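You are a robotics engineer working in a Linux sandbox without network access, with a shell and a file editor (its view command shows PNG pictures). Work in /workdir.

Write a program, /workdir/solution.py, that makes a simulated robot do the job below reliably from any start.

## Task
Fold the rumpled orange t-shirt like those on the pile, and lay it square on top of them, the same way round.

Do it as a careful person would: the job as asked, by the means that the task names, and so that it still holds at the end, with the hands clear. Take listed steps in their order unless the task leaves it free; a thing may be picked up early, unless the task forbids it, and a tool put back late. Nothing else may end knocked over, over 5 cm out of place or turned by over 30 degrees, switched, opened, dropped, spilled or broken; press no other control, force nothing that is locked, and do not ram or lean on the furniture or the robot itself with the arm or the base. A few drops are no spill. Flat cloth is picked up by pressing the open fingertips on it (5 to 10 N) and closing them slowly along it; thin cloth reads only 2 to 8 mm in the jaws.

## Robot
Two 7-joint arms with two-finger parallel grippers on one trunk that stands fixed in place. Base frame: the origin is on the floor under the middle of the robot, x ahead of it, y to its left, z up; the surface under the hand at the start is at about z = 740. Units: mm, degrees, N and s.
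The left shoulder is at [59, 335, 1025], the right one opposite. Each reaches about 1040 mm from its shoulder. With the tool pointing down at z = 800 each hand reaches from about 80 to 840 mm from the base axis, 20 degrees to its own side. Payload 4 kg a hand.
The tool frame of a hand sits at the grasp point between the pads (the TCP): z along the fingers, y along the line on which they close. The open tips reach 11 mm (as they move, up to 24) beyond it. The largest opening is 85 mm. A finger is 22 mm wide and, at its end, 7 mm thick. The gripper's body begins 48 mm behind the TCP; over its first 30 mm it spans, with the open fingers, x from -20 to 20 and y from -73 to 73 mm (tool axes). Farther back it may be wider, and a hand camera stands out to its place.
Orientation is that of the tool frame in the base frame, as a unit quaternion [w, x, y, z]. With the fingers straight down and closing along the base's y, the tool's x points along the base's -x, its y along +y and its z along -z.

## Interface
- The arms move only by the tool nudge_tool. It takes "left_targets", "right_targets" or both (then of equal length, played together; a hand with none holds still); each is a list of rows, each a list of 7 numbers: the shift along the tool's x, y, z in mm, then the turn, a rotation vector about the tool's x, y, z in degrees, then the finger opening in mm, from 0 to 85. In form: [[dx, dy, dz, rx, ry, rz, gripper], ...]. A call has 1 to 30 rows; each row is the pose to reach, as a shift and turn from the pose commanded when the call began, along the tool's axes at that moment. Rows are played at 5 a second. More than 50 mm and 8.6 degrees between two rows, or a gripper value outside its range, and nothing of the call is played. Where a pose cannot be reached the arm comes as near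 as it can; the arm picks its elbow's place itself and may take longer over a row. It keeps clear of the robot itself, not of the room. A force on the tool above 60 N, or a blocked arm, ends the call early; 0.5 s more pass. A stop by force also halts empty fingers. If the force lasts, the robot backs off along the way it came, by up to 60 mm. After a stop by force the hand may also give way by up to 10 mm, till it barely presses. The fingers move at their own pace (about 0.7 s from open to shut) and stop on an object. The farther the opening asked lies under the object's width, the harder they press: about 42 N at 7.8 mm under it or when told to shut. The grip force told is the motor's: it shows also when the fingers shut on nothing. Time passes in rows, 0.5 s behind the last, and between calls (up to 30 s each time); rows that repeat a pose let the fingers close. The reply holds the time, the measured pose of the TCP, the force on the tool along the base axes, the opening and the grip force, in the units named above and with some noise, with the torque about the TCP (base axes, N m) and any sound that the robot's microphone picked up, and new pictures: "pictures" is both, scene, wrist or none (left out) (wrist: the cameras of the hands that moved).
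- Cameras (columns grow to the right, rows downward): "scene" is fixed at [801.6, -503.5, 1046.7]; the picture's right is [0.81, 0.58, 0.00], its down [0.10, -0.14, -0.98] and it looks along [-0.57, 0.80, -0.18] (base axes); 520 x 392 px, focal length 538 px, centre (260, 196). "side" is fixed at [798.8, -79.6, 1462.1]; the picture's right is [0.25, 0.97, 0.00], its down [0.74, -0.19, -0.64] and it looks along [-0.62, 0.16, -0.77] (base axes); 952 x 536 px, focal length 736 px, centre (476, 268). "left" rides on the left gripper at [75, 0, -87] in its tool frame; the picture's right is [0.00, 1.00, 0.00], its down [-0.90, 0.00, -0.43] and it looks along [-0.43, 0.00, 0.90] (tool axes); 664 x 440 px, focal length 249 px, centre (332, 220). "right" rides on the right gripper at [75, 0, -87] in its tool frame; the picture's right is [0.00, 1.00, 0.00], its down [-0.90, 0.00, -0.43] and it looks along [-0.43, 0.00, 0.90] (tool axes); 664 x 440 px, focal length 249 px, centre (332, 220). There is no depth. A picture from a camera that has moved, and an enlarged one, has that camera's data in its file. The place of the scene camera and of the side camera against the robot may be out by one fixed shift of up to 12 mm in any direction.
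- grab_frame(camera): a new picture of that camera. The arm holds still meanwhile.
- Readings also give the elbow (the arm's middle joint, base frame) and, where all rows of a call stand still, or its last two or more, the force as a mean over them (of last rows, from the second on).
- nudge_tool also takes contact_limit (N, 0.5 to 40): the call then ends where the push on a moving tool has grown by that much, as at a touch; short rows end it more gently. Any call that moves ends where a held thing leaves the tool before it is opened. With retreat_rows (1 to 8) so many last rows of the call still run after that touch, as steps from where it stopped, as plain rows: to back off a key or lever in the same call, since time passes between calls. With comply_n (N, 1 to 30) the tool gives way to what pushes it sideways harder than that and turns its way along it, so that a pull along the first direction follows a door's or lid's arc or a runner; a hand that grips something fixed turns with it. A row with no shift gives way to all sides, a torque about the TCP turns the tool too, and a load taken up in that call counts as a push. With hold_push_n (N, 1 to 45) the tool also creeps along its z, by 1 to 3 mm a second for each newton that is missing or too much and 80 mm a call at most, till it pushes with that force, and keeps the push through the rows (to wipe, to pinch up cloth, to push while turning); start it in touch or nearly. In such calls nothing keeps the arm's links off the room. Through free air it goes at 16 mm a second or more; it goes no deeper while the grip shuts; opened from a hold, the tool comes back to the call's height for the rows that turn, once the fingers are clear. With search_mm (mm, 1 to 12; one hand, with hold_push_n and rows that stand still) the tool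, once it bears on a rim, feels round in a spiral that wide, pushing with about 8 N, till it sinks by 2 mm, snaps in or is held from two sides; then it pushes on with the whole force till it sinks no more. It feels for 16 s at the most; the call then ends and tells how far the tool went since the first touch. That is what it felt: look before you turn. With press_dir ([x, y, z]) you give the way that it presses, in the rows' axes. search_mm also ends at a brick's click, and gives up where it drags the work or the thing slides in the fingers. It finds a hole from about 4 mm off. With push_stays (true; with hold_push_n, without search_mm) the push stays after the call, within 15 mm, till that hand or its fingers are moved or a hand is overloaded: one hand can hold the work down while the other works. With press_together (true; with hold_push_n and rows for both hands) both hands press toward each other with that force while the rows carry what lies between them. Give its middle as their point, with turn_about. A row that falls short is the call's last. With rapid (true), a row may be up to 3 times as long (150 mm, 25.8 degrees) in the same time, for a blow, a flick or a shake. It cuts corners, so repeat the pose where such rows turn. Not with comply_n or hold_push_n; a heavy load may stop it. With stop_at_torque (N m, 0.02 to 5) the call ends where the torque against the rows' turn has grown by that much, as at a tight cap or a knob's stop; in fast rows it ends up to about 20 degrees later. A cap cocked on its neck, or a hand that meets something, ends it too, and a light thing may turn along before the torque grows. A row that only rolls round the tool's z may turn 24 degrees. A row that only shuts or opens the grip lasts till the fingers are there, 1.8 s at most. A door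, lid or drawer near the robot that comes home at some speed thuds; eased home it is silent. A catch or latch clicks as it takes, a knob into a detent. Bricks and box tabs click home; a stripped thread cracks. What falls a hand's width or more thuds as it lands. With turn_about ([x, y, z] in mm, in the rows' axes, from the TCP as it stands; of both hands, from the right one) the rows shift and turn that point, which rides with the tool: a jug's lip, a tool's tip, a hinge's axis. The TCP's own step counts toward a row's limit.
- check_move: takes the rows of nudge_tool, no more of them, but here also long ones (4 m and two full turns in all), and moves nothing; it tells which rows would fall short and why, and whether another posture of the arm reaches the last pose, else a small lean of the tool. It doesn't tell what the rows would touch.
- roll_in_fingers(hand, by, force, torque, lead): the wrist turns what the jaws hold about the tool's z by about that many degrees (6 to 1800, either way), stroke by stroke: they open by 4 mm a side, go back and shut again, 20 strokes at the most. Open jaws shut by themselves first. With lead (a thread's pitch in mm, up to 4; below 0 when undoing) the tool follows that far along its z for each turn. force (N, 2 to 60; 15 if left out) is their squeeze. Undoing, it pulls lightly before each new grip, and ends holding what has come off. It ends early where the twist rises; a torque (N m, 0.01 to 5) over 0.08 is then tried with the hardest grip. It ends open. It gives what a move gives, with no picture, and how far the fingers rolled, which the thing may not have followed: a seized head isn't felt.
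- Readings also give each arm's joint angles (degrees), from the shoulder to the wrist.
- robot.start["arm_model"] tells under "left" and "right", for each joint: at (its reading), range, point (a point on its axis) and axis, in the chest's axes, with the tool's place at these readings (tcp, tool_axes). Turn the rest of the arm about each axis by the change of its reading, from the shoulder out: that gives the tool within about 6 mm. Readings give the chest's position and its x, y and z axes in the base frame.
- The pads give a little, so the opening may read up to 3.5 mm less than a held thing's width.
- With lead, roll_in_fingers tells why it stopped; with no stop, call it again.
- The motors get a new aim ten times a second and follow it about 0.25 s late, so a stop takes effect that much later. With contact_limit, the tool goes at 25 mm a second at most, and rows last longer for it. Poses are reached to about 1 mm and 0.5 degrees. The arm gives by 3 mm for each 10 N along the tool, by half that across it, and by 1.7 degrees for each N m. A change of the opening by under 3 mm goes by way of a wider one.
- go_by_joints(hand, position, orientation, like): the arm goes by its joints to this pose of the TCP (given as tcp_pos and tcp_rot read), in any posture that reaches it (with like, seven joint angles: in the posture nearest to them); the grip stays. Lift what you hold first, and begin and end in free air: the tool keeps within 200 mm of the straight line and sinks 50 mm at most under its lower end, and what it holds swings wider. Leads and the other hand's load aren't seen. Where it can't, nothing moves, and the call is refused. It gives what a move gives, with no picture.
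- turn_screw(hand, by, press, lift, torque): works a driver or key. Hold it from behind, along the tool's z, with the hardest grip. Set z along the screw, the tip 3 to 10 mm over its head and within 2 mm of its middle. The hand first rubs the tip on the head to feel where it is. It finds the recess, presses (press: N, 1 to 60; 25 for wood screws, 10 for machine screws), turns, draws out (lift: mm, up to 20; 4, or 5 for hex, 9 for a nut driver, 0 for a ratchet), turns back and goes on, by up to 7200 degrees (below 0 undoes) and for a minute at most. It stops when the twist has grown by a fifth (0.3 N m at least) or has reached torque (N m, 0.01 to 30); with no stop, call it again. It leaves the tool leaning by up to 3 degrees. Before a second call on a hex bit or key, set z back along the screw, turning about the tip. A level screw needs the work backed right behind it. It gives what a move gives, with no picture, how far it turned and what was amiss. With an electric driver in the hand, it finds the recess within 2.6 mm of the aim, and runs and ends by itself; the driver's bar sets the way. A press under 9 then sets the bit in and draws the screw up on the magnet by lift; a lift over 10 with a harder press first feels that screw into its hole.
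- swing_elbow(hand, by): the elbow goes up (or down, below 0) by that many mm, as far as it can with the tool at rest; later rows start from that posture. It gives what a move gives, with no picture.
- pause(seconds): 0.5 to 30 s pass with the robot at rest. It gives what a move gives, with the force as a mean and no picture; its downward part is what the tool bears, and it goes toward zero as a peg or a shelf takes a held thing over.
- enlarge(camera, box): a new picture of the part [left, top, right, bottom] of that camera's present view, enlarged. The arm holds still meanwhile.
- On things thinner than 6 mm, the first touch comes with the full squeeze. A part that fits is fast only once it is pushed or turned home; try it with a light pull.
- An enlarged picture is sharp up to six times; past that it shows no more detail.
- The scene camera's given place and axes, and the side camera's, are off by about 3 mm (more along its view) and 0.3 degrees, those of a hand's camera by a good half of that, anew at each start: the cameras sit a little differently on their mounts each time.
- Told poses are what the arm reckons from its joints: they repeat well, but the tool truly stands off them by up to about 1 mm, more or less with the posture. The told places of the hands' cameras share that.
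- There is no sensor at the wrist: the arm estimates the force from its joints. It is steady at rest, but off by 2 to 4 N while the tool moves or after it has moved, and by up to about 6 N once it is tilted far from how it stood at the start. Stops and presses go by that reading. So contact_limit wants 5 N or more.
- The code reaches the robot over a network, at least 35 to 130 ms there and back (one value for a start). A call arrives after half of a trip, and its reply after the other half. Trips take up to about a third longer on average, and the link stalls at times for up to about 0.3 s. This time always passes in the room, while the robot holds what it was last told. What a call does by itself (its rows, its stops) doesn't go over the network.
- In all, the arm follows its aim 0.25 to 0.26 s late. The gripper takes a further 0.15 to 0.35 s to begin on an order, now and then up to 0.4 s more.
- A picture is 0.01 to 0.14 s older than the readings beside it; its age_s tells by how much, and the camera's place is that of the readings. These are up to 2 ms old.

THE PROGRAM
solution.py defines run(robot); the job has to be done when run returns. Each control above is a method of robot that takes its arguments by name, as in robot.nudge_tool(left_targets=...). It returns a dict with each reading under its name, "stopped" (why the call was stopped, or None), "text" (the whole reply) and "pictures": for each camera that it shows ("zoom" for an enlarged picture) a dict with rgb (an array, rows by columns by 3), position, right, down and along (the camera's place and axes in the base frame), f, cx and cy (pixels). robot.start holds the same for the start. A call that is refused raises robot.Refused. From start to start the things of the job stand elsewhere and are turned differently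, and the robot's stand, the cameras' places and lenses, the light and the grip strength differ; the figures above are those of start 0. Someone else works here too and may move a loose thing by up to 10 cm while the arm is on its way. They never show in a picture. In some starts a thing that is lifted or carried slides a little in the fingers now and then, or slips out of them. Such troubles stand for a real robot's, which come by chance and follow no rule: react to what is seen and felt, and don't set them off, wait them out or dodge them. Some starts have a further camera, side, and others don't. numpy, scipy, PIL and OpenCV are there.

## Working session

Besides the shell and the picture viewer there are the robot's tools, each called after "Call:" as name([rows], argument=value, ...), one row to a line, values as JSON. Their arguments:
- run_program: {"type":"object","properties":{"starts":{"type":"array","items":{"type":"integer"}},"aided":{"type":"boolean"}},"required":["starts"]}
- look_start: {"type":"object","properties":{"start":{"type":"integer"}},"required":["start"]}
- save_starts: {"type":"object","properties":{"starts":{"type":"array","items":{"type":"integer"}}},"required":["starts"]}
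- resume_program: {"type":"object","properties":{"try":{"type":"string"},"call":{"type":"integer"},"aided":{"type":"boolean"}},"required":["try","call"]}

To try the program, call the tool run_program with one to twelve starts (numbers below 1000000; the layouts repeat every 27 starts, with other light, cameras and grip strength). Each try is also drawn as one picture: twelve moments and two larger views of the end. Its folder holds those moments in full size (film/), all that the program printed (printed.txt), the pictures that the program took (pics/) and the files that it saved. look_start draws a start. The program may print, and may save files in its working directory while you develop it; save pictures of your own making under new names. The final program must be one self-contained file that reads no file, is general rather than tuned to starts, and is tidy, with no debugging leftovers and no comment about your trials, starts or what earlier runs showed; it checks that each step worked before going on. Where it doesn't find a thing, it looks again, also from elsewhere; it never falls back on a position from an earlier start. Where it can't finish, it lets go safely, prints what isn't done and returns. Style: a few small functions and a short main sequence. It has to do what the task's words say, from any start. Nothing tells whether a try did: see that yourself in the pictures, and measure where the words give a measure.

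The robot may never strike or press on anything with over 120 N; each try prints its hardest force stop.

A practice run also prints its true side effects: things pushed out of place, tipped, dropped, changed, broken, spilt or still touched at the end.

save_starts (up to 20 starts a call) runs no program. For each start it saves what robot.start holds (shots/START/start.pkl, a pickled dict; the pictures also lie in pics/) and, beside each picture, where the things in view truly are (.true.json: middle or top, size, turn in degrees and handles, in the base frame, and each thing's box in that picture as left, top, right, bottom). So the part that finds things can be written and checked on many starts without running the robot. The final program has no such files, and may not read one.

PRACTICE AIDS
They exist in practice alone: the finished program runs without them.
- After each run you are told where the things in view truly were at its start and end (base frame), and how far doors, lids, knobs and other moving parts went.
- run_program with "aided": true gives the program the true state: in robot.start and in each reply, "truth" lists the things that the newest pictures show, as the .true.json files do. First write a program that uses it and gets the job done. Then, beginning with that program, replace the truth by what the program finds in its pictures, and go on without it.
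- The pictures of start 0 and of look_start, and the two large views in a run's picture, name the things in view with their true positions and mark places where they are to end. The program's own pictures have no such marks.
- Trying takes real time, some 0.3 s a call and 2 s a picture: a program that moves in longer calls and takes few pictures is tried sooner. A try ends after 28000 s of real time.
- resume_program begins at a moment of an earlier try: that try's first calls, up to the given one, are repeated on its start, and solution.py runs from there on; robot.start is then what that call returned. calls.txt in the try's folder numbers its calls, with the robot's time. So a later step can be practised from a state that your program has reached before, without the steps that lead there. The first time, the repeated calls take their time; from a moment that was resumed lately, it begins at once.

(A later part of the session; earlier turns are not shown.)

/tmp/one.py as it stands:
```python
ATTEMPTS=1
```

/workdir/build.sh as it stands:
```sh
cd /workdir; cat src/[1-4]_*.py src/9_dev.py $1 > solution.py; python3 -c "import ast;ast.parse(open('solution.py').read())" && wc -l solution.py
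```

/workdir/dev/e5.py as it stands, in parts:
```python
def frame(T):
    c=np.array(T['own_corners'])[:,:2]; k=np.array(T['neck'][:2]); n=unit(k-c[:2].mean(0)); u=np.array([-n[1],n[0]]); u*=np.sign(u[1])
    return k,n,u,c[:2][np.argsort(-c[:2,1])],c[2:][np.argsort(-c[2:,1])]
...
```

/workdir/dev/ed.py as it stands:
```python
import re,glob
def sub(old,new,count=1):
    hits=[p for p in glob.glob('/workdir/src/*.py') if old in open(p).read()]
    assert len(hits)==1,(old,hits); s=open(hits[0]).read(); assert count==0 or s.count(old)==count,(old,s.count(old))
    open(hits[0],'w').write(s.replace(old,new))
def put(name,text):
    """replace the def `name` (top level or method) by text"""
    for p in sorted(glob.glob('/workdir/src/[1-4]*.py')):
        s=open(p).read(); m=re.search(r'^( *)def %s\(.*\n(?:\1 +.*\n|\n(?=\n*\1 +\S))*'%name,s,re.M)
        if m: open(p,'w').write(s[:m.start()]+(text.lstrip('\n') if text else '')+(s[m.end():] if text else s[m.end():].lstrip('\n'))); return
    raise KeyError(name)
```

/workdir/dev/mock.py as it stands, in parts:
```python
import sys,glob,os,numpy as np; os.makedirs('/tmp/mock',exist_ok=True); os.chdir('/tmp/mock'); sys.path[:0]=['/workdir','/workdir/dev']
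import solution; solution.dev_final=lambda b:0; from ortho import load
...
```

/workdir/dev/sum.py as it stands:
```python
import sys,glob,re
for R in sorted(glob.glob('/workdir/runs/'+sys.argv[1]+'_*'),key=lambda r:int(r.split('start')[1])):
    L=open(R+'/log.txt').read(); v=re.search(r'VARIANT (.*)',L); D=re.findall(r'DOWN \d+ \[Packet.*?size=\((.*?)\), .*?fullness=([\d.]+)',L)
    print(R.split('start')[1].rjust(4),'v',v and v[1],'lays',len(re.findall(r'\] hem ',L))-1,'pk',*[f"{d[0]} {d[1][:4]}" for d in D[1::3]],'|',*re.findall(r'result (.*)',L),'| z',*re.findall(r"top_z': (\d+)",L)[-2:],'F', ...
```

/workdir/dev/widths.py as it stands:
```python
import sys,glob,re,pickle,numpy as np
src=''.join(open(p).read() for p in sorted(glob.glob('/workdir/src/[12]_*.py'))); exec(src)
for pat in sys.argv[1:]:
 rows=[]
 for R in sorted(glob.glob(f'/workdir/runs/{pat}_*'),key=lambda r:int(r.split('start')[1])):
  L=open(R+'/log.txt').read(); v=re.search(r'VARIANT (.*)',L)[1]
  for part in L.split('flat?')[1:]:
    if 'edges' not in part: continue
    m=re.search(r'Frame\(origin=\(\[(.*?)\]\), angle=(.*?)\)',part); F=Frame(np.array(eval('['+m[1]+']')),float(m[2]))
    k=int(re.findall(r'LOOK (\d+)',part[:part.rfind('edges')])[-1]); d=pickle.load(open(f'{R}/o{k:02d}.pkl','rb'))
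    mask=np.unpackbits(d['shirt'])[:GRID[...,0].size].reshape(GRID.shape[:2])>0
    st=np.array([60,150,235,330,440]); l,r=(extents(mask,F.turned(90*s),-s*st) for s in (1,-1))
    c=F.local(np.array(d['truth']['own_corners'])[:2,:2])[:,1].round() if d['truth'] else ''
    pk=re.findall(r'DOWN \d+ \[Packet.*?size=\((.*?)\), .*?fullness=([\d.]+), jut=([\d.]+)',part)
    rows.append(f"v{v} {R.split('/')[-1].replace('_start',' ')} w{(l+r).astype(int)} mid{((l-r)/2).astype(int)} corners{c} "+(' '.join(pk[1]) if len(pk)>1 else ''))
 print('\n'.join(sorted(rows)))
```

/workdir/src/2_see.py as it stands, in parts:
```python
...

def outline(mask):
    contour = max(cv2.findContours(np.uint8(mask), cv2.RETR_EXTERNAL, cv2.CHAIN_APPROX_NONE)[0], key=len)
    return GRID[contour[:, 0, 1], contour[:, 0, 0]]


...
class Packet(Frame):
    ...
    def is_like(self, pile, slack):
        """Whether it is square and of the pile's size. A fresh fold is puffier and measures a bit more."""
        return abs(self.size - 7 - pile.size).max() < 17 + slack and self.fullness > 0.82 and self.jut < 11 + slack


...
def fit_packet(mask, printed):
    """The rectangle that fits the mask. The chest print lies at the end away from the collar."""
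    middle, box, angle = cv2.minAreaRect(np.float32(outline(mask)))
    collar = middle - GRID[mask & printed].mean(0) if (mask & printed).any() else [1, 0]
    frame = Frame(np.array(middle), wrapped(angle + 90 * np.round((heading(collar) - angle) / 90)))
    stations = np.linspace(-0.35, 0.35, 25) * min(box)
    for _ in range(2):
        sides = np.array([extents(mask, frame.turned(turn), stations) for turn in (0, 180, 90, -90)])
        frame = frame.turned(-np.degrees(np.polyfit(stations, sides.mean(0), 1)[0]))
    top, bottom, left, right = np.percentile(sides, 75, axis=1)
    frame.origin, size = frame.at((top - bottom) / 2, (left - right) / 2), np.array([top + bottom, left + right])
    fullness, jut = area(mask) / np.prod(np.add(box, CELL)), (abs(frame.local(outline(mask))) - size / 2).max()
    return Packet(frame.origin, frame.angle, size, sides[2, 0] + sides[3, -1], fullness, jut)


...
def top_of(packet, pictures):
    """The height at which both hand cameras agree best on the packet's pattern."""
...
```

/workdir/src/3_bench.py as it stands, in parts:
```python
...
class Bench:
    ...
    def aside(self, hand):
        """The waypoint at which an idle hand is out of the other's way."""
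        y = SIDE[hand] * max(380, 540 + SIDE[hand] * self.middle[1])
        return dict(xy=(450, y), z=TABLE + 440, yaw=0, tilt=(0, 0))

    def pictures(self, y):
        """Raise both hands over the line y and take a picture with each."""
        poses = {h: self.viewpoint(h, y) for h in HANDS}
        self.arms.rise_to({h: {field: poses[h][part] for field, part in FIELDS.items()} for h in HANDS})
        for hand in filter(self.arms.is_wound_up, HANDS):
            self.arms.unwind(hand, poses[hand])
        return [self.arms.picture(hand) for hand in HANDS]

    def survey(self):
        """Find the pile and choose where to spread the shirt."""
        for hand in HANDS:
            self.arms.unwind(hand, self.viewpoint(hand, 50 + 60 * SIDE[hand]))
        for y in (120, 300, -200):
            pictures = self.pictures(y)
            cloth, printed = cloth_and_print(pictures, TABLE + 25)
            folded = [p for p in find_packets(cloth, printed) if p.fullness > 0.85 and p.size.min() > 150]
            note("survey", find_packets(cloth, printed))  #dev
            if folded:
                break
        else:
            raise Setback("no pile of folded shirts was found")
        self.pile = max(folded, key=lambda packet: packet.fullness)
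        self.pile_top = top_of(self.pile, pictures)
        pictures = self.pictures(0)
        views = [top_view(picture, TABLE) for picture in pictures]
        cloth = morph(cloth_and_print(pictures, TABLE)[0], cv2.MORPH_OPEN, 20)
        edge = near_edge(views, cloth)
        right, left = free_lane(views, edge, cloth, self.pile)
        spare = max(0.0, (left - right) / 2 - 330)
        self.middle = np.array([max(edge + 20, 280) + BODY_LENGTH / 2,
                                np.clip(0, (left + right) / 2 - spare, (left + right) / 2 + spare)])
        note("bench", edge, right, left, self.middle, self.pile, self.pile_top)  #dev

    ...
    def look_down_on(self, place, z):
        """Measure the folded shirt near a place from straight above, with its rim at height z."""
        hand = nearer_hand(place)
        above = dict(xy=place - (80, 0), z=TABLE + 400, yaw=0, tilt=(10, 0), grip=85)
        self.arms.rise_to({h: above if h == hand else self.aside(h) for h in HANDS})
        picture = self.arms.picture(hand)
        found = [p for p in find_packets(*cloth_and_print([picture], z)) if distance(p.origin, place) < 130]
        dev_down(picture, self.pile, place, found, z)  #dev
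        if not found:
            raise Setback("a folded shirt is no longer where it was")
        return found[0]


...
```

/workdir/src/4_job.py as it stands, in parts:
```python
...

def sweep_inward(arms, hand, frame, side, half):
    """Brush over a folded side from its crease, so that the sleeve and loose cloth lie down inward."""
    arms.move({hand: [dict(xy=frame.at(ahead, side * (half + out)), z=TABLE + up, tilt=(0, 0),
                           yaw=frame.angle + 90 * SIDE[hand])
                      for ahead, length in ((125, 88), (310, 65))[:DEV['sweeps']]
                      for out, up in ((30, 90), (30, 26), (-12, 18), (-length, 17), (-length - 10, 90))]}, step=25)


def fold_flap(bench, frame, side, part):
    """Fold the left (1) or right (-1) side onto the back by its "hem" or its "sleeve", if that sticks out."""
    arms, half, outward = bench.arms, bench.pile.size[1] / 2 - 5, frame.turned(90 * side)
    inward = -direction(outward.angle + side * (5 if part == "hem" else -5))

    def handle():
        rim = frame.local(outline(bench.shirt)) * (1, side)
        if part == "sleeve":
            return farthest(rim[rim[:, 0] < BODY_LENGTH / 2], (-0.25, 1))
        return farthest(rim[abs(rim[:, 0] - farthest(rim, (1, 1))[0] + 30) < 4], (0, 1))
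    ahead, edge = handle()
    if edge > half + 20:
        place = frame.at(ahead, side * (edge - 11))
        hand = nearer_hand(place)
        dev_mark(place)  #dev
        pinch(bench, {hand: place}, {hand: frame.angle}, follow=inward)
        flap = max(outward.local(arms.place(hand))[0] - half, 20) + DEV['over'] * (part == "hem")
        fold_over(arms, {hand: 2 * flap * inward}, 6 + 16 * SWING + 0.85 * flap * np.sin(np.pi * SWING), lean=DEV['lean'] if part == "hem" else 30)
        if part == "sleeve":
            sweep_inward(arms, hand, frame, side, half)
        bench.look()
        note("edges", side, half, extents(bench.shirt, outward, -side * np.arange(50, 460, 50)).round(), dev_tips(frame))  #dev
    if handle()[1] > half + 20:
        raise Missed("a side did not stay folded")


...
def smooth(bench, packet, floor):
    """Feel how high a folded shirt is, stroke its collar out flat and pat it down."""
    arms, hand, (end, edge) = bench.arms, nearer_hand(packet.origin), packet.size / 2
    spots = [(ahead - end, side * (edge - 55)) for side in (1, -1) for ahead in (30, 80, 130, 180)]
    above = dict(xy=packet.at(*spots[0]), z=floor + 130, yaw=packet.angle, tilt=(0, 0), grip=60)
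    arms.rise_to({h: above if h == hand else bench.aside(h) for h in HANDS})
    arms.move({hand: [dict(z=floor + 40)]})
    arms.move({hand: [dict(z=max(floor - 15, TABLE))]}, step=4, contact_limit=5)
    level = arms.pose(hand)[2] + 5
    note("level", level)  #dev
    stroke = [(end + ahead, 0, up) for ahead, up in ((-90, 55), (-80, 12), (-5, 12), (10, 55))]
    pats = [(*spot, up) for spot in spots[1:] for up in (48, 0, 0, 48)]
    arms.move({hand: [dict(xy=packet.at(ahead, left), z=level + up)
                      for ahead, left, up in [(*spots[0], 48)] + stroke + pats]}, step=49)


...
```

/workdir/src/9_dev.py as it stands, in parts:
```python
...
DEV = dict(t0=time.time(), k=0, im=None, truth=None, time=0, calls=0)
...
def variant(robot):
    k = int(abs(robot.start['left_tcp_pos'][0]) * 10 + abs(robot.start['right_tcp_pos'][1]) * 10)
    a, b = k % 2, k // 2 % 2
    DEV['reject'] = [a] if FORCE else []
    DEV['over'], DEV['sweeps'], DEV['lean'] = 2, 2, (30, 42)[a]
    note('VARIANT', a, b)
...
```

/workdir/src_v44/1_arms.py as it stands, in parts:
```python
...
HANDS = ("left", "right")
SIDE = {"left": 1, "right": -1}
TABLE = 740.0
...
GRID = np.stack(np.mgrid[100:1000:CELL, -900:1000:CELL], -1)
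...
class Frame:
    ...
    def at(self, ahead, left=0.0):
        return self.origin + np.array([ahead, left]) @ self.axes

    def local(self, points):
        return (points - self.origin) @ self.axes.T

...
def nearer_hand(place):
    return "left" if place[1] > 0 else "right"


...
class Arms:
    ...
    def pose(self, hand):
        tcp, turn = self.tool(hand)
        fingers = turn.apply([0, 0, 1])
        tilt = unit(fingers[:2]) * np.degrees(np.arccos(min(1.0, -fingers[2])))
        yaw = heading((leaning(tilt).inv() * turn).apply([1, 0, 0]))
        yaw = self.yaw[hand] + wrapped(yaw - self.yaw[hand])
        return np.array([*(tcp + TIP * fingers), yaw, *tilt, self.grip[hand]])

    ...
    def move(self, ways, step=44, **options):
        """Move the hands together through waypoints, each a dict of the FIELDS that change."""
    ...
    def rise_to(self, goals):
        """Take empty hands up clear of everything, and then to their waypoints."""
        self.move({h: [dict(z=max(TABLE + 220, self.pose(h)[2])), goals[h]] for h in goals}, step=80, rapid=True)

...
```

View /workdir/v/a.png

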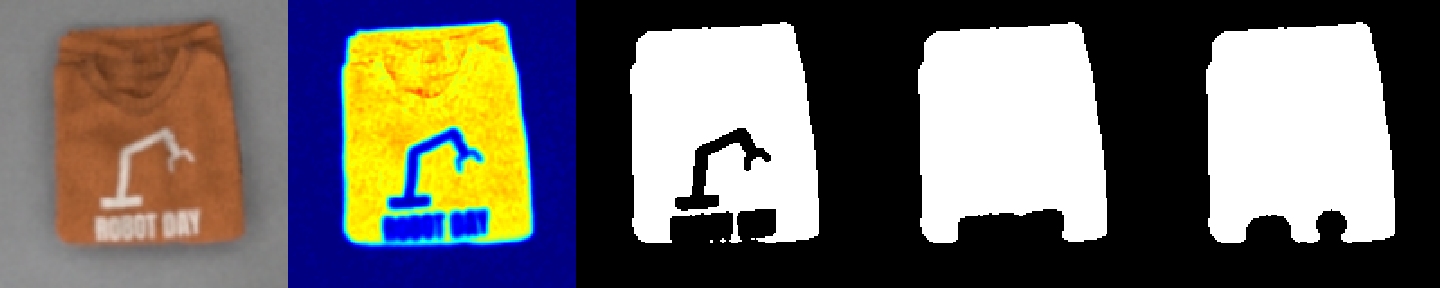

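```bash
cd /workdir && cat > /tmp/e.py <<'EOF'
import sys; sys.path.insert(0,'/workdir/dev')
from ed import *
put('top_of','')
sub('''    stations = np.linspace(-0.35, 0.35, 25) * min(box)
''','''    mask = mask | (convex_hull(mask) & (frame.local(GRID)[..., 0] < -70))   # white letters may reach the fold
    stations = np.linspace(-0.35, 0.35, 25) * min(box)
''')
sub('''def outline(mask):''','''def convex_hull(mask):
    corners = cv2.convexHull(cv2.findNonZero(np.uint8(mask)))
    return cv2.fillConvexPoly(np.zeros(mask.shape, np.uint8), corners, 1) > 0


def outline(mask):''')
sub('''self.pile_top = top_of(self.pile, pictures)''','''self.pile_top = self.feel(nearer_hand(self.pile.origin), self.pile.origin, 0, TABLE + 130)''')
sub('''    def pictures(self, y):''','''    def reach(self, hand, **waypoint):
        self.arms.rise_to({h: waypoint if h == hand else self.aside(h) for h in HANDS})

    def feel(self, hand, place, yaw, start):
        """Lower the open fingertips gently from a height till they bear; returns how high they then are."""
        self.reach(hand, xy=place, z=start + 90, yaw=yaw, tilt=(0, 0), grip=60)
        self.arms.move({hand: [dict(z=start)]})
        self.arms.move({hand: [dict(z=TABLE)]}, step=4.5, contact_limit=5)
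        return self.arms.pose(hand)[2] + 5

    def pictures(self, y):''')
sub('''        above = dict(xy=place - (80, 0), z=TABLE + 400, yaw=0, tilt=(10, 0), grip=85)
        self.arms.rise_to({h: above if h == hand else self.aside(h) for h in HANDS})
''','''        self.reach(hand, xy=place - (80, 0), z=TABLE + 400, yaw=0, tilt=(10, 0), grip=85)
''')
sub('''    above = dict(xy=packet.at(*spots[0]), z=floor + 130, yaw=packet.angle, tilt=(0, 0), grip=60)
    arms.rise_to({h: above if h == hand else bench.aside(h) for h in HANDS})
    arms.move({hand: [dict(z=floor + 40)]})
    arms.move({hand: [dict(z=max(floor - 15, TABLE))]}, step=4, contact_limit=5)
    level = arms.pose(hand)[2] + 5
''','''    level = bench.feel(hand, packet.at(*spots[0]), packet.angle, floor + 40)
''')
sub('''bench.pile.size[1] / 2 - 5, frame''','''bench.pile.size[1] / 2 - 3, frame''')
sub(''' + DEV['over'] * (part == "hem")''','')
sub('''lean=DEV['lean'] if part == "hem" else 30''','lean=30')
put('sweep_inward','''
def sweep_inward(arms, hand, frame, side, half):
    """Brush over a folded side from its crease, so that the sleeve and loose cloth lie down inward."""
    arms.move({hand: [dict(xy=frame.at(ahead, side * (half + out)), z=TABLE + up, tilt=(0, 0),
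                           yaw=frame.angle + 90 * SIDE[hand])
                      for ahead, length, low in ((125, 85, 18), (310, 62, DEV['low']))
                      for out, up in ((30, 90), (30, 28), (-12, low), (-length, low), (-length - 10, 90))]}, step=25)
''')
sub('''DEV['over'], DEV['sweeps'], DEV['lean'] = 2, 2, (30, 42)[a]''','''DEV['low'] = (19, 22)[a]''')
sub('''self.jut < 11 + slack''','''self.jut < 12 + slack''')
EOF
python3 /tmp/e.py; sh build.sh /tmp/one.py && python3 dev/mock.py 026_start1 2>&1 | tail -3
```

```text
923 solution.py
Setback: the folded shirt is not like those on the pile
Not done: the shirt does not lie neatly folded on the pile.
026_start1 returned
```

Call:
run_program(starts=[28,49,56,58,60,61,63,65,68,69,71,74], aided=true)

```text
start 28: the program ran to its end; ended at 333 s after 140 calls; force stops 0; side effects: none; picture: runs/049_start28/film.png
truly, at the start (base frame, mm): orange t-shirt middle [441.0, 24.0, 764.0], its own corners (two of the hem, then the upper outer ends) [[372.0, 33.0, 741.0], [398.0, 28.0, 742.0], [460.0, -30.0, 741.0], [400.0, 150.0, 741.0]], the middle of its top edge [499.0, 58.0, 742.0], 21% lying open; folded orange t-shirt middle [424.0, 302.0, 771.0], turned -105.0 degrees; folded orange t-shirt middle [434.0, 301.0, 750.0], turned -108.0 degrees; green plug middle [471.0, -441.0, 746.0], turned -90.0 degrees
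truly, at the end (base frame, mm): orange t-shirt middle [415.0, 306.0, 794.0], its own corners (two of the hem, then the upper outer ends) [[552.0, 356.0, 798.0], [514.0, 235.0, 791.0], [392.0, 316.0, 786.0], [384.0, 377.0, 797.0]], the middle of its top edge [526.0, 288.0, 788.0], 27% lying open; folded orange t-shirt middle [424.0, 302.0, 771.0], turned -105.0 degrees; folded orange t-shirt middle [434.0, 301.0, 750.0], turned -108.0 degrees
truly, parts that move: brown mailer right inner wall turns from 90 (shut) to 0 (open) degrees: 0 at the start, 0 to 0 on the way, 0 at the end; brown mailer right wall top turns from 90 (shut) to 0 (open) degrees: 0 at the start, 0 to 0 on the way, 0 at the end; brown mailer right outer wall turns from 90 (shut) to 0 (open) degrees: -0 at the start, -0 to -0 on the way, -0 at the end; brown mailer right back ear turns from 90 (shut) to 0 (open) degrees: 0 at the start, 0 to 0 on the way, 0 at the end; brown mailer right front ear turns from 90 (shut) to 0 (open) degrees: -0 at the start, -0 to -0 on the way, -0 at the end; brown mailer right lid wing turns from 90 (shut) to 0 (open) degrees: 0 at the start, 0 to 0 on the way, 0 at the end

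start 49: the program ran to its end; ended at 277 s after 119 calls; force stops 0; side effects: none; picture: runs/049_start49/film.png
truly, at the start (base frame, mm): orange t-shirt middle [454.0, -1.0, 764.0], its own corners (two of the hem, then the upper outer ends) [[388.0, -21.0, 741.0], [413.0, -14.0, 742.0], [493.0, -42.0, 741.0], [365.0, 97.0, 741.0]], the middle of its top edge [494.0, 54.0, 742.0], 21% lying open; folded orange t-shirt middle [440.0, 384.0, 771.0], turned -102.0 degrees; folded orange t-shirt middle [450.0, 381.0, 750.0], turned -105.0 degrees; green plug middle [471.0, -391.0, 746.0], turned -90.0 degrees
truly, at the end (base frame, mm): orange t-shirt middle [426.0, 378.0, 793.0], its own corners (two of the hem, then the upper outer ends) [[552.0, 364.0, 796.0], [530.0, 319.0, 790.0], [375.0, 400.0, 794.0], [384.0, 422.0, 796.0]], the middle of its top edge [539.0, 357.0, 793.0], 26% lying open; folded orange t-shirt middle [440.0, 384.0, 771.0], turned -102.0 degrees; folded orange t-shirt middle [450.0, 381.0, 750.0], turned -105.0 degrees
truly, parts that move: brown mailer right inner wall turns from 90 (shut) to 0 (open) degrees: 0 at the start, 0 to 0 on the way, 0 at the end; brown mailer right wall top turns from 90 (shut) to 0 (open) degrees: 0 at the start, 0 to 0 on the way, 0 at the end; brown mailer right back ear turns from 90 (shut) to 0 (open) degrees: 0 at the start, 0 to 0 on the way, 0 at the end; brown mailer right outer wall turns from 90 (shut) to 0 (open) degrees: -0 at the start, -0 to -0 on the way, -0 at the end; brown mailer right lid wing turns from 90 (shut) to 0 (open) degrees: 0 at the start, 0 to 0 on the way, 0 at the end; brown mailer right front ear turns from 90 (shut) to 0 (open) degrees: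 -0 at the start, -0 to -0 on the way, -0 at the end; brown mailer lid turns from 90 (shut) to 0 (open) degrees: -0 at the start, -0 to -0 on the way, -0 at the end; brown mailer back wall turns from 90 (shut) to 0 (open) degrees: -0 at the start, -0 to -0 on the way, -0 at the end

start 56: the program ran to its end; ended at 274 s after 116 calls; force stops 0; side effects: none; picture: runs/049_start56/film.png
truly, at the start (base frame, mm): orange t-shirt middle [551.0, 86.0, 764.0], its own corners (two of the hem, then the upper outer ends) [[487.0, 58.0, 741.0], [511.0, 68.0, 742.0], [594.0, 50.0, 741.0], [451.0, 173.0, 741.0]], the middle of its top edge [583.0, 145.0, 742.0], 21% lying open; green plug middle [571.0, -341.0, 746.0], turned -90.0 degrees; folded orange t-shirt middle [503.0, 453.0, 771.0], turned -112.0 degrees; folded orange t-shirt middle [513.0, 456.0, 750.0], turned -114.0 degrees
truly, at the end (base frame, mm): orange t-shirt middle [667.0, 4.0, 751.0], its own corners (two of the hem, then the upper outer ends) [[790.0, 41.0, 751.0], [776.0, -25.0, 756.0], [651.0, 35.0, 752.0], [639.0, 19.0, 745.0]], the middle of its top edge [776.0, 15.0, 749.0], 30% lying open
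truly, parts that move: brown mailer right inner wall turns from 90 (shut) to 0 (open) degrees: 0 at the start, 0 to 0 on the way, 0 at the end; brown mailer right wall top turns from 90 (shut) to 0 (open) degrees: 0 at the start, 0 to 0 on the way, 0 at the end; brown mailer right outer wall turns from 90 (shut) to 0 (open) degrees: -0 at the start, -0 to -0 on the way, -0 at the end; brown mailer right back ear turns from 90 (shut) to 0 (open) degrees: 0 at the start, 0 to 0 on the way, 0 at the end; brown mailer right front ear turns from 90 (shut) to 0 (open) degrees: -0 at the start, -0 to -0 on the way, -0 at the end; brown mailer right lid wing turns from 90 (shut) to 0 (open) degrees: 0 at the start, 0 to 0 on the way, 0 at the end
Setback: the folded shirt is not like those on the pile
Not done: the shirt does not lie neatly folded on the pile.

start 58: the program ran to its end; ended at 299 s after 130 calls; force stops 0; side effects: none; picture: runs/049_start58/film.png
truly, at the start (base frame, mm): orange t-shirt middle [557.0, -25.0, 764.0], its own corners (two of the hem, then the upper outer ends) [[489.0, -37.0, 741.0], [514.0, -33.0, 742.0], [591.0, -71.0, 741.0], [481.0, 83.0, 741.0]], the middle of its top edge [603.0, 25.0, 742.0], 21% lying open; green plug middle [621.0, -441.0, 746.0], turned -90.0 degrees; folded orange t-shirt middle [576.0, 413.0, 771.0], turned -105.0 degrees; folded orange t-shirt middle [586.0, 413.0, 750.0], turned -108.0 degrees
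truly, at the end (base frame, mm): orange t-shirt middle [567.0, 418.0, 793.0], its own corners (two of the hem, then the upper outer ends) [[692.0, 400.0, 798.0], [672.0, 334.0, 797.0], [578.0, 458.0, 801.0], [546.0, 429.0, 786.0]], the middle of its top edge [674.0, 392.0, 793.0], 29% lying open; folded orange t-shirt middle [576.0, 413.0, 771.0], turned -105.0 degrees; folded orange t-shirt middle [586.0, 413.0, 750.0], turned -108.0 degrees
truly, parts that move: brown mailer right inner wall turns from 90 (shut) to 0 (open) degrees: 0 at the start, 0 to 0 on the way, 0 at the end; brown mailer right wall top turns from 90 (shut) to 0 (open) degrees: 0 at the start, 0 to 0 on the way, 0 at the end; brown mailer right outer wall turns from 90 (shut) to 0 (open) degrees: -0 at the start, -0 to -0 on the way, -0 at the end; brown mailer right back ear turns from 90 (shut) to 0 (open) degrees: 0 at the start, 0 to 0 on the way, 0 at the end; brown mailer right lid wing turns from 90 (shut) to 0 (open) degrees: 0 at the start, 0 to 0 on the way, 0 at the end; brown mailer right front ear turns from 90 (shut) to 0 (open) degrees: -0 at the start, -0 to -0 on the way, -0 at the end; brown mailer back wall turns from 90 (shut) to 0 (open) degrees: -0 at the start, -0 to -0 on the way, -0 at the end; brown mailer front wall turns from 90 (shut) to 0 (open) degrees: 0 at the start, 0 to 0 on the way, 0 at the end

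start 60: the program ran to its end; ended at 289 s after 119 calls; force stops 0; side effects: none; picture: runs/049_start60/film.png
truly, at the start (base frame, mm): orange t-shirt middle [603.0, -45.0, 764.0], its own corners (two of the hem, then the upper outer ends) [[534.0, -42.0, 741.0], [560.0, -44.0, 742.0], [627.0, -96.0, 741.0], [551.0, 77.0, 741.0]], the middle of its top edge [658.0, -5.0, 742.0], 21% lying open; green plug middle [621.0, -441.0, 746.0], turned -90.0 degrees
truly, at the end (base frame, mm): orange t-shirt middle [669.0, 413.0, 793.0], its own corners (two of the hem, then the upper outer ends) [[785.0, 418.0, 806.0], [776.0, 320.0, 793.0], [656.0, 418.0, 796.0], [656.0, 413.0, 786.0]], the middle of its top edge [780.0, 396.0, 798.0], 28% lying open; folded orange t-shirt middle [666.0, 405.0, 771.0], turned -96.0 degrees; folded orange t-shirt middle [675.0, 403.0, 750.0], turned -99.0 degrees
truly, parts that move: brown mailer right inner wall turns from 90 (shut) to 0 (open) degrees: 0 at the start, 0 to 0 on the way, 0 at the end; brown mailer right wall top turns from 90 (shut) to 0 (open) degrees: 0 at the start, 0 to 0 on the way, 0 at the end; brown mailer right back ear turns from 90 (shut) to 0 (open) degrees: 0 at the start, 0 to 0 on the way, 0 at the end; brown mailer right lid wing turns from 90 (shut) to 0 (open) degrees: 0 at the start, 0 to 0 on the way, 0 at the end; brown mailer right outer wall turns from 90 (shut) to 0 (open) degrees: -0 at the start, -0 to -0 on the way, -0 at the end; brown mailer right front ear turns from 90 (shut) to 0 (open) degrees: -0 at the start, -0 to -0 on the way, -0 at the end; brown mailer lid turns from 90 (shut) to 0 (open) degrees: -0 at the start, -0 to -0 on the way, -0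 at the end; brown mailer back wall turns from 90 (shut) to 0 (open) degrees: -0 at the start, -0 to -0 on the way, -0 at the end

start 61: the program ran to its end; ended at 321 s after 132 calls; force stops 0; side effects: none; picture: runs/049_start61/film.png
truly, at the start (base frame, mm): orange t-shirt middle [559.0, 86.0, 764.0], its own corners (two of the hem, then the upper outer ends) [[491.0, 72.0, 741.0], [517.0, 76.0, 742.0], [594.0, 42.0, 741.0], [479.0, 192.0, 741.0]], the middle of its top edge [603.0, 137.0, 742.0], 21% lying open; folded orange t-shirt middle [462.0, 475.0, 771.0], turned -90.0 degrees; folded orange t-shirt middle [471.0, 479.0, 750.0], turned -92.0 degrees; sensor carton middle [590.0, 678.0, 750.0], turned -76.0 degrees; green plug middle [571.0, -391.0, 746.0], turned -90.0 degrees; brown mailer right inner wall middle [450.0, 701.0, 741.0], turned to 0.0 degrees (shut 90.0, open 0.0)
truly, at the end (base frame, mm): orange t-shirt middle [455.0, 474.0, 793.0], its own corners (two of the hem, then the upper outer ends) [[577.0, 531.0, 804.0], [561.0, 436.0, 794.0], [423.0, 477.0, 787.0], [421.0, 505.0, 787.0]], the middle of its top edge [560.0, 482.0, 798.0], 27% lying open; folded orange t-shirt middle [462.0, 475.0, 771.0], turned -90.0 degrees; folded orange t-shirt middle [471.0, 479.0, 750.0], turned -92.0 degrees
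truly, parts that move: brown mailer right inner wall turns from 90 (shut) to 0 (open) degrees: 0 at the start, 0 to 0 on the way, 0 at the end; brown mailer right wall top turns from 90 (shut) to 0 (open) degrees: 0 at the start, 0 to 0 on the way, 0 at the end; brown mailer right outer wall turns from 90 (shut) to 0 (open) degrees: -0 at the start, -0 to -0 on the way, -0 at the end; brown mailer right back ear turns from 90 (shut) to 0 (open) degrees: 0 at the start, 0 to 0 on the way, 0 at the end; brown mailer right front ear turns from 90 (shut) to 0 (open) degrees: -0 at the start, -0 to -0 on the way, -0 at the end; brown mailer right lid wing turns from 90 (shut) to 0 (open) degrees: 0 at the start, 0 to 0 on the way, 0 at the end; brown mailer back wall turns from 90 (shut) to 0 (open) degrees: -0 at the start, -0 to -0 on the way, -0 at the end; brown mailer front wall turns from 90 (shut) to 0 (open) degrees: 0 at the start, 0 to 0 on the way, 0 at the end
Trying again: the folded shirt was not caught

start 63: the program ran to its end; ended at 280 s after 119 calls; force stops 0; side effects: none; picture: runs/049_start63/film.png
truly, at the start (base frame, mm): orange t-shirt middle [566.0, 96.0, 764.0], its own corners (two of the hem, then the upper outer ends) [[500.0, 77.0, 741.0], [525.0, 83.0, 742.0], [605.0, 55.0, 741.0], [478.0, 195.0, 741.0]], the middle of its top edge [606.0, 151.0, 742.0], 20% lying open; folded orange t-shirt middle [489.0, 441.0, 771.0], turned -79.0 degrees; green plug middle [571.0, -391.0, 746.0], turned -90.0 degrees
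truly, at the end (base frame, mm): orange t-shirt middle [481.0, 434.0, 793.0], its own corners (two of the hem, then the upper outer ends) [[587.0, 500.0, 793.0], [610.0, 410.0, 791.0], [441.0, 410.0, 788.0], [442.0, 441.0, 786.0]], the middle of its top edge [595.0, 457.0, 787.0], 28% lying open
truly, parts that move: brown mailer right inner wall turns from 90 (shut) to 0 (open) degrees: 0 at the start, 0 to 0 on the way, 0 at the end; brown mailer right wall top turns from 90 (shut) to 0 (open) degrees: 0 at the start, 0 to 0 on the way, 0 at the end; brown mailer right outer wall turns from 90 (shut) to 0 (open) degrees: -0 at the start, -0 to -0 on the way, -0 at the end; brown mailer right back ear turns from 90 (shut) to 0 (open) degrees: 0 at the start, 0 to 0 on the way, 0 at the end; brown mailer right front ear turns from 90 (shut) to 0 (open) degrees: -0 at the start, -0 to -0 on the way, -0 at the end; brown mailer right lid wing turns from 90 (shut) to 0 (open) degrees: 0 at the start, 0 to 0 on the way, 0 at the end; brown mailer back wall turns from 90 (shut) to 0 (open) degrees: -0 at the start, -0 to -0 on the way, -0 at the end; brown mailer lid turns from 90 (shut) to 0 (open) degrees: -0 at the start, -0 to -0 on the way, -0 at the end

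start 65: the program ran to its end; ended at 323 s after 131 calls; force stops 0; side effects: none; picture: runs/049_start65/film.png
truly, at the start (base frame, mm): orange t-shirt middle [362.0, 130.0, 764.0], its own corners (two of the hem, then the upper outer ends) [[295.0, 148.0, 741.0], [320.0, 140.0, 742.0], [374.0, 75.0, 741.0], [338.0, 260.0, 741.0]], the middle of its top edge [424.0, 157.0, 742.0], 21% lying open; folded orange t-shirt middle [388.0, 510.0, 771.0], turned -85.0 degrees; folded orange t-shirt middle [400.0, 518.0, 750.0], turned -88.0 degrees
truly, at the end (base frame, mm): orange t-shirt middle [383.0, 513.0, 793.0], its own corners (two of the hem, then the upper outer ends) [[498.0, 547.0, 791.0], [503.0, 479.0, 791.0], [346.0, 522.0, 786.0], [349.0, 578.0, 791.0]], the middle of its top edge [488.0, 513.0, 787.0], 27% lying open; folded orange t-shirt middle [388.0, 510.0, 771.0], turned -85.0 degrees
truly, parts that move: brown mailer right inner wall turns from 90 (shut) to 0 (open) degrees: 0 at the start, 0 to 0 on the way, 0 at the end; brown mailer right wall top turns from 90 (shut) to 0 (open) degrees: 0 at the start, 0 to 0 on the way, 0 at the end; brown mailer right outer wall turns from 90 (shut) to 0 (open) degrees: -0 at the start, -0 to -0 on the way, -0 at the end; brown mailer right back ear turns from 90 (shut) to 0 (open) degrees: 0 at the start, 0 to 0 on the way, 0 at the end; brown mailer right front ear turns from 90 (shut) to 0 (open) degrees: -0 at the start, -0 to -0 on the way, -0 at the end; brown mailer right lid wing turns from 90 (shut) to 0 (open) degrees: 0 at the start, 0 to 0 on the way, 0 at the end; brown mailer back wall turns from 90 (shut) to 0 (open) degrees: -0 at the start, -0 to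 -0 on the way, -0 at the end

start 68: the program ran to its end; ended at 295 s after 122 calls; force stops 0; side effects: none; picture: runs/049_start68/film.png
truly, at the start (base frame, mm): orange t-shirt middle [549.0, -193.0, 764.0], its own corners (two of the hem, then the upper outer ends) [[480.0, -191.0, 741.0], [506.0, -193.0, 742.0], [573.0, -244.0, 741.0], [496.0, -72.0, 741.0]], the middle of its top edge [604.0, -153.0, 742.0], 21% lying open; folded orange t-shirt middle [506.0, 69.0, 771.0], turned -95.0 degrees; folded orange t-shirt middle [515.0, 68.0, 750.0], turned -97.0 degrees; green plug middle [571.0, -691.0, 746.0], turned -90.0 degrees
truly, at the end (base frame, mm): orange t-shirt middle [503.0, 74.0, 792.0], its own corners (two of the hem, then the upper outer ends) [[617.0, 93.0, 797.0], [616.0, 13.0, 791.0], [488.0, 101.0, 793.0], [488.0, 83.0, 791.0]], the middle of its top edge [607.0, 58.0, 798.0], 28% lying open; folded orange t-shirt middle [506.0, 69.0, 771.0], turned -95.0 degrees; folded orange t-shirt middle [515.0, 68.0, 750.0], turned -97.0 degrees
truly, parts that move: brown mailer right inner wall turns from 90 (shut) to 0 (open) degrees: 0 at the start, 0 to 0 on the way, 0 at the end; brown mailer right wall top turns from 90 (shut) to 0 (open) degrees: 0 at the start, 0 to 0 on the way, 0 at the end; brown mailer right outer wall turns from 90 (shut) to 0 (open) degrees: -0 at the start, -0 to -0 on the way, -0 at the end; brown mailer right back ear turns from 90 (shut) to 0 (open) degrees: 0 at the start, 0 to 0 on the way, 0 at the end; brown mailer right front ear turns from 90 (shut) to 0 (open) degrees: -0 at the start, -0 to -0 on the way, -0 at the end; brown mailer right lid wing turns from 90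 (shut) to 0 (open) degrees: 0 at the start, 0 to 0 on the way, 0 at the end; brown mailer back wall turns from 90 (shut) to 0 (open) degrees: -0 at the start, -0 to -0 on the way, -0 at the end; brown mailer lid turns from 90 (shut) to 0 (open) degrees: -0 at the start, -0 to -0 on the way, -0 at the end

start 69: the program ran to its end; ended at 249 s after 106 calls; force stops 1, the hardest at 60 N; side effects: none; picture: runs/049_start69/film.png
truly, at the start (base frame, mm): orange t-shirt middle [607.0, -165.0, 764.0], its own corners (two of the hem, then the upper outer ends) [[548.0, -201.0, 741.0], [570.0, -189.0, 742.0], [655.0, -196.0, 741.0], [497.0, -92.0, 741.0]], the middle of its top edge [631.0, -102.0, 742.0], 20% lying open; folded orange t-shirt middle [559.0, 105.0, 771.0], turned -63.0 degrees; folded orange t-shirt middle [566.0, 113.0, 750.0], turned -66.0 degrees; green plug middle [621.0, -641.0, 746.0], turned -90.0 degrees
truly, at the end (base frame, mm): orange t-shirt middle [723.0, -339.0, 752.0], its own corners (two of the hem, then the upper outer ends) [[843.0, -334.0, 747.0], [846.0, -398.0, 752.0], [706.0, -364.0, 751.0], [688.0, -288.0, 750.0]], the middle of its top edge [834.0, -349.0, 746.0], 27% lying open; green plug middle [621.0, -641.0, 746.0], turned -90.0 degrees
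truly, parts that move: brown mailer right inner wall turns from 90 (shut) to 0 (open) degrees: 0 at the start, 0 to 0 on the way, 0 at the end; brown mailer right wall top turns from 90 (shut) to 0 (open) degrees: 0 at the start, 0 to 0 on the way, 0 at the end; brown mailer right outer wall turns from 90 (shut) to 0 (open) degrees: -0 at the start, -0 to -0 on the way, -0 at the end; brown mailer right back ear turns from 90 (shut) to 0 (open) degrees: 0 at the start, 0 to 0 on the way, 0 at the end
Setback: a move was stopped: stopped in row 23 (left hand): the force on the tool passed its limit at 60 N (t
Not done: the shirt does not lie neatly folded on the pile.

start 71: the program ran to its end; ended at 293 s after 120 calls; force stops 0; side effects: none; picture: runs/049_start71/film.png
truly, at the start (base frame, mm): orange t-shirt middle [576.0, -15.0, 764.0], its own corners (two of the hem, then the upper outer ends) [[518.0, -53.0, 741.0], [540.0, -40.0, 742.0], [625.0, -44.0, 741.0], [463.0, 54.0, 741.0]], the middle of its top edge [598.0, 49.0, 742.0], 20% lying open; folded orange t-shirt middle [557.0, 295.0, 771.0], turned -86.0 degrees; folded orange t-shirt middle [567.0, 302.0, 750.0], turned -89.0 degrees
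truly, at the end (base frame, mm): orange t-shirt middle [551.0, 301.0, 793.0], its own corners (two of the hem, then the upper outer ends) [[657.0, 326.0, 794.0], [677.0, 254.0, 792.0], [528.0, 285.0, 790.0], [523.0, 326.0, 787.0]], the middle of its top edge [661.0, 316.0, 789.0], 28% lying open; folded orange t-shirt middle [557.0, 295.0, 771.0], turned -86.0 degrees; folded orange t-shirt middle [567.0, 302.0, 750.0], turned -89.0 degrees
truly, parts that move: brown mailer right inner wall turns from 90 (shut) to 0 (open) degrees: 0 at the start, 0 to 0 on the way, 0 at the end; brown mailer right wall top turns from 90 (shut) to 0 (open) degrees: 0 at the start, 0 to 0 on the way, 0 at the end; brown mailer right back ear turns from 90 (shut) to 0 (open) degrees: 0 at the start, 0 to 0 on the way, 0 at the end; brown mailer right outer wall turns from 90 (shut) to 0 (open) degrees: -0 at the start, -0 to -0 on the way, -0 at the end; brown mailer right lid wing turns from 90 (shut) to 0 (open) degrees: 0 at the start, 0 to 0 on the way, 0 at the end; brown mailer right front ear turns from 90 (shut) to 0 (open) degrees: -0 at the start, -0 to -0 on the way, -0 at the end; brown mailer lid turns from 90 (shut) to 0 (open) degrees: -0 at the start, -0 to -0 on the way, -0 at the end; brown mailer tuck flap turns from 90 (shut) to 0 (open) degrees: -0 at the start, -0 to -0 on the way, -0 at the end

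start 74: the program ran to its end; ended at 291 s after 120 calls; force stops 0; side effects: none; picture: runs/049_start74/film.png
truly, at the start (base frame, mm): orange t-shirt middle [492.0, -78.0, 764.0], its own corners (two of the hem, then the upper outer ends) [[426.0, -96.0, 741.0], [451.0, -90.0, 742.0], [530.0, -120.0, 741.0], [407.0, 23.0, 741.0]], the middle of its top edge [533.0, -24.0, 742.0], 21% lying open; folded orange t-shirt middle [488.0, 352.0, 771.0], turned -83.0 degrees; folded orange t-shirt middle [500.0, 362.0, 750.0], turned -85.0 degrees; green plug middle [471.0, -491.0, 746.0], turned -90.0 degrees
truly, at the end (base frame, mm): orange t-shirt middle [481.0, 356.0, 793.0], its own corners (two of the hem, then the upper outer ends) [[594.0, 404.0, 791.0], [592.0, 318.0, 788.0], [457.0, 326.0, 786.0], [445.0, 388.0, 786.0]], the middle of its top edge [590.0, 369.0, 788.0], 27% lying open; folded orange t-shirt middle [488.0, 352.0, 771.0], turned -83.0 degrees; folded orange t-shirt middle [500.0, 362.0, 750.0], turned -85.0 degrees
truly, parts that move: brown mailer right inner wall turns from 90 (shut) to 0 (open) degrees: 0 at the start, 0 to 0 on the way, 0 at the end; brown mailer right wall top turns from 90 (shut) to 0 (open) degrees: 0 at the start, 0 to 0 on the way, 0 at the end; brown mailer right back ear turns from 90 (shut) to 0 (open) degrees: 0 at the start, 0 to 0 on the way, 0 at the end; brown mailer right lid wing turns from 90 (shut) to 0 (open) degrees: 0 at the start, 0 to 0 on the way, 0 at the end; brown mailer right outer wall turns from 90 (shut) to 0 (open) degrees: -0 at the start, -0 to -0 on the way, -0 at the end; brown mailer right front ear turns from 90 (shut) to 0 (open) degrees: -0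 at the start, -0 to -0 on the way, -0 at the end; brown mailer lid turns from 90 (shut) to 0 (open) degrees: -0 at the start, -0 to -0 on the way, -0 at the end; brown mailer tuck flap turns from 90 (shut) to 0 (open) degrees: -0 at the start, -0 to -0 on the way, -0 at the end
```

```bash
cd /workdir; tail -22 runs/049_start69/log.txt | cut -c1-420; grep -h "\] bench" runs/049_start69/log.txt | cut -c1-60; for R in runs/049_*; do grep -h "\] bench" $R/log.txt | awk '{printf "%s ", $NF}'; done; echo; python3 dev/widths.py 049; python3 dev/sum.py 049 | cut -d'|' -f2-; ls runs/049_start69/film
```

```text
      l: [ 452  379 1184    0    0    0   85] F[0.7, -0.2, -0.4] w85.2 g0.1 q[14, 13, 30, 63, -7, 105, 14] 
      r: [ 641 -378  797   -4   16    0   60] F[-0.1, 0.7, -0.8] w59.6 g0.1 q[-23, 45, -29, 95, 37, 33, -29]
[234|1097|100]  . nudge   
      l: [ 452  379 1184    0    0    0   85] F[1.1, -0.9, -1.7] w85.2 g0.0 q[14, 13, 30, 63, -7, 105, 14] 
      r: [ 792 -390  797   -4   15    0   60] F[-0.7, 0.8, -1.6] w59.6 g0.0 q[-18, 62, -33, 54, 34, 55, -16]
[238|1100|101]  . nudge ['rapid']  
      l: [ 479  109 1140    0   10    0   85] F[0.2, -0.7, -1.7] w85.2 g0.0 q[43, 15, 16, 68, 0, 88, -27] 
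      r: [ 452 -870 1180    0   13  -18   60] F[-2.6, 0.3, -0.1] w59.6 g0.1 q[-63, 41, -37, 26, 28, 95, 46]
[238|1101|102] DOWN 10 [Packet(origin=([557.4, 103.6]), angle=25.2, size=([228. , 203.8]), collar_end=204.0, fullness=0.917, jut=2.752)] {'centre': [723.0, -339.0, 752.0], 'corners': [[606.0, -428.0, 748.0], [839.0, -458.0, 743.0], [849.0, -255.0, 742.0], [638.0, -229.0, 763.0]], 'top_z': 776.0, 'own_corners': [[843.0, -334.0, 747.0], [846.0, -398.0, 752.0], [706.0, -364.0, 751.0], [688.0, -288.0, 750.0]], 'lies_open
[241|1103|103]  . nudge ['rapid']  
      l: [ 451  379 1180    0    0    0   85] F[1.1, 0.1, -1.6] w85.2 g0.0 q[12, 13, 27, 64, -6, 105, 14] 
      r: [ 647 -345 1138    0   10    0   85] F[-1.3, 0.4, 0.1] w85.2 g0.0 q[-15, 37, -39, 39, 25, 99, -9]
[241|1104|104] DOWN 11 [Packet(origin=([ 731.6, -343.5]), angle=-5.575, size=([238. , 198.5]), collar_end=195.2, fullness=0.907, jut=9.922)] {'centre': [723.0, -339.0, 752.0], 'corners': [[606.0, -428.0, 748.0], [839.0, -458.0, 743.0], [849.0, -255.0, 742.0], [638.0, -229.0, 763.0]], 'top_z': 776.0, 'own_corners': [[843.0, -334.0, 747.0], [846.0, -398.0, 752.0], [706.0, -364.0, 751.0], [688.0, -288.0, 750.0]], 'lies_
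[241|1104|104] print 6452.0 [-55.6  11.8]
[247|1107|105]  . nudge  ['stops so far: 1, the hardest at 60 N', 'stopped in row 23 (left hand): the force on the tool passed its limit at 60 N (the readings are from after the stop); the commanded pose is now the measured one'] 
      l: [ 827 -256  765   36   34  -38   60] F[1.2, 1.2, 0.5] w60.0 g0.0 q[35, 82, 11, 27, -45, 26, -41] 
      r: [ 809 -444  766  -31   22   38   60] F[-0.9, -0.4, -0.4] w60.0 g0.0 q[-36, 84, -49, 32, 5, 68, -3]
[247|1107|105] PRINT Setback: a move was stopped: stopped in row 23 (left hand): the force on the tool passed its limit at 60 N (the readings are from after the stop); the commanded pose is now the measured one
[249|1109|106]  . nudge ['rapid'] ['stops so far: 1, the hardest at 60 N'] 
      l: [ 828 -257  964   36   36  -39   60] F[1.3, 1.1, -0.2] w60.0 g0.1 q[37, 68, 17, 26, -40, 38, -53] 
      r: [ 807 -445  960  -31   23   37   60] F[-1.0, 0.4, -1.4] w60.0 g0.0 q[-34, 70, -48, 23, 2, 82, -12]
[249|1109|106] PRINT Not done: the shirt does not lie neatly folded on the pile.
[29|17|11] bench 342.0 -620.0 -42.0 [ 598. -331.] Packet(ori
780.4 779.4 780.5 780.7 780.5 780.6 781.7 781.3 780.9 781.4 780.2 780.9 
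v0 0 049 58 w[190 198 192 200 194] mid[ -2  -5 -13 -12  -5] corners[ 22. -51.] [240.2, 213.9] 0.896 10.4
v0 0 049 68 w[190 194 196 194 198] mid[ 4  1 -1 -1  3] corners[ 44. -32.] [236.4, 212.2] 0.960 2.793
v0 1 049 56 w[194 202 198 188 196] mid[ 7  1 -4 -8  4] corners[ 35. -31.] [241.1, 229.5] 0.914 5.185
v0 1 049 63 w[168 178 190 198 194] mid[6 4 2 2 2] corners[ 47. -32.] [233., 216.] 0.936 5.324
v0 1 049 71 w[190 194 192 188 192] mid[ 0 -1 -4 -6 -4] corners[ 22. -41.] [232.1, 206.1] 0.941 5.838
v1 0 049 60 w[200 200 194 192 186] mid[-1  0 -4 -2 -4] corners[ 37. -46.] [230.8, 218.9] 0.921 5.390
v1 0 049 61 w[190 196 202 206 198] mid[-1 -3 -3  0  2] corners[ 65. -33.] [232.6, 218.6] 0.932 6.209
v1 0 049 69 w[176 178 182 182 188] mid[ 1 -1 -5 -6  0] corners[ 24. -39.] [238. , 198.5] 0.907 9.922
v1 1 049 28 w[180 190 196 196 192] mid[ 0 -3 -4 -2  0] corners[ 88. -29.] [229. , 212.3] 0.937 3.846
v1 1 049 49 w[152 164 182 194 184] mid[ 6  3  0 -2 -3] corners[ 23. -41.] [234.9, 205.2] 0.936 1.986
v1 1 049 65 w[176 178 182 182 194] mid[-9 -8 -5  0  0] corners[ 29. -34.] [236.4, 206.8] 0.938 3.454
v1 1 049 74 w[174 180 190 190 198] mid[ 0  0 -1 -2  0] corners[ 36. -38.] [230.6, 214. ] 0.948 1.521
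 [1.2 7.7] [-0.5 12. ] 0.903 2.249 | z 774 820 F 7.9
 [3.4 9. ] [6.5 3.4] 0.908 1.258 | z 775 813 F 13.2
 | z 776 776 F 8.6
 [8.7 7.8] [12.6  9.9] 0.882 -0.559 | z 771 809 F 8.8
 [ 9.6 15.7] [ 5.6 13.9] 0.912 -2.009 | z 774 812 F 9.8
 [2.9 3.6] [3.6 4.8] 0.907 2.721 | z 774 812 F 10.5
 [3.5 7.7] [ 3.  10.8] 0.924 1.617 | z 775 813 F 7.7
 [8.2 1.8] [3.6 2.2] 0.941 -1.316 | z 778 814 F 8.0
 [ 4.2 11.7] [ 4.1 14.7] 0.911 -1.568 | z 772 812 F 9.0
 | z 776 776 F 8.2
 [ 6.5 11.9] [ 6.4 15.2] 0.923 0.875 | z 770 811 F 8.2
 [4.  4.9] [3.7 5. ] 0.935 -1.123 | z 773 815 F 9.1
00_0s.png
01_21s.png
02_32s.png
03_55s.png
04_75s.png
05_97s.png
06_111s.png
07_134s.png
08_161s.png
09_193s.png
10_216s.png
11_249s.png
```

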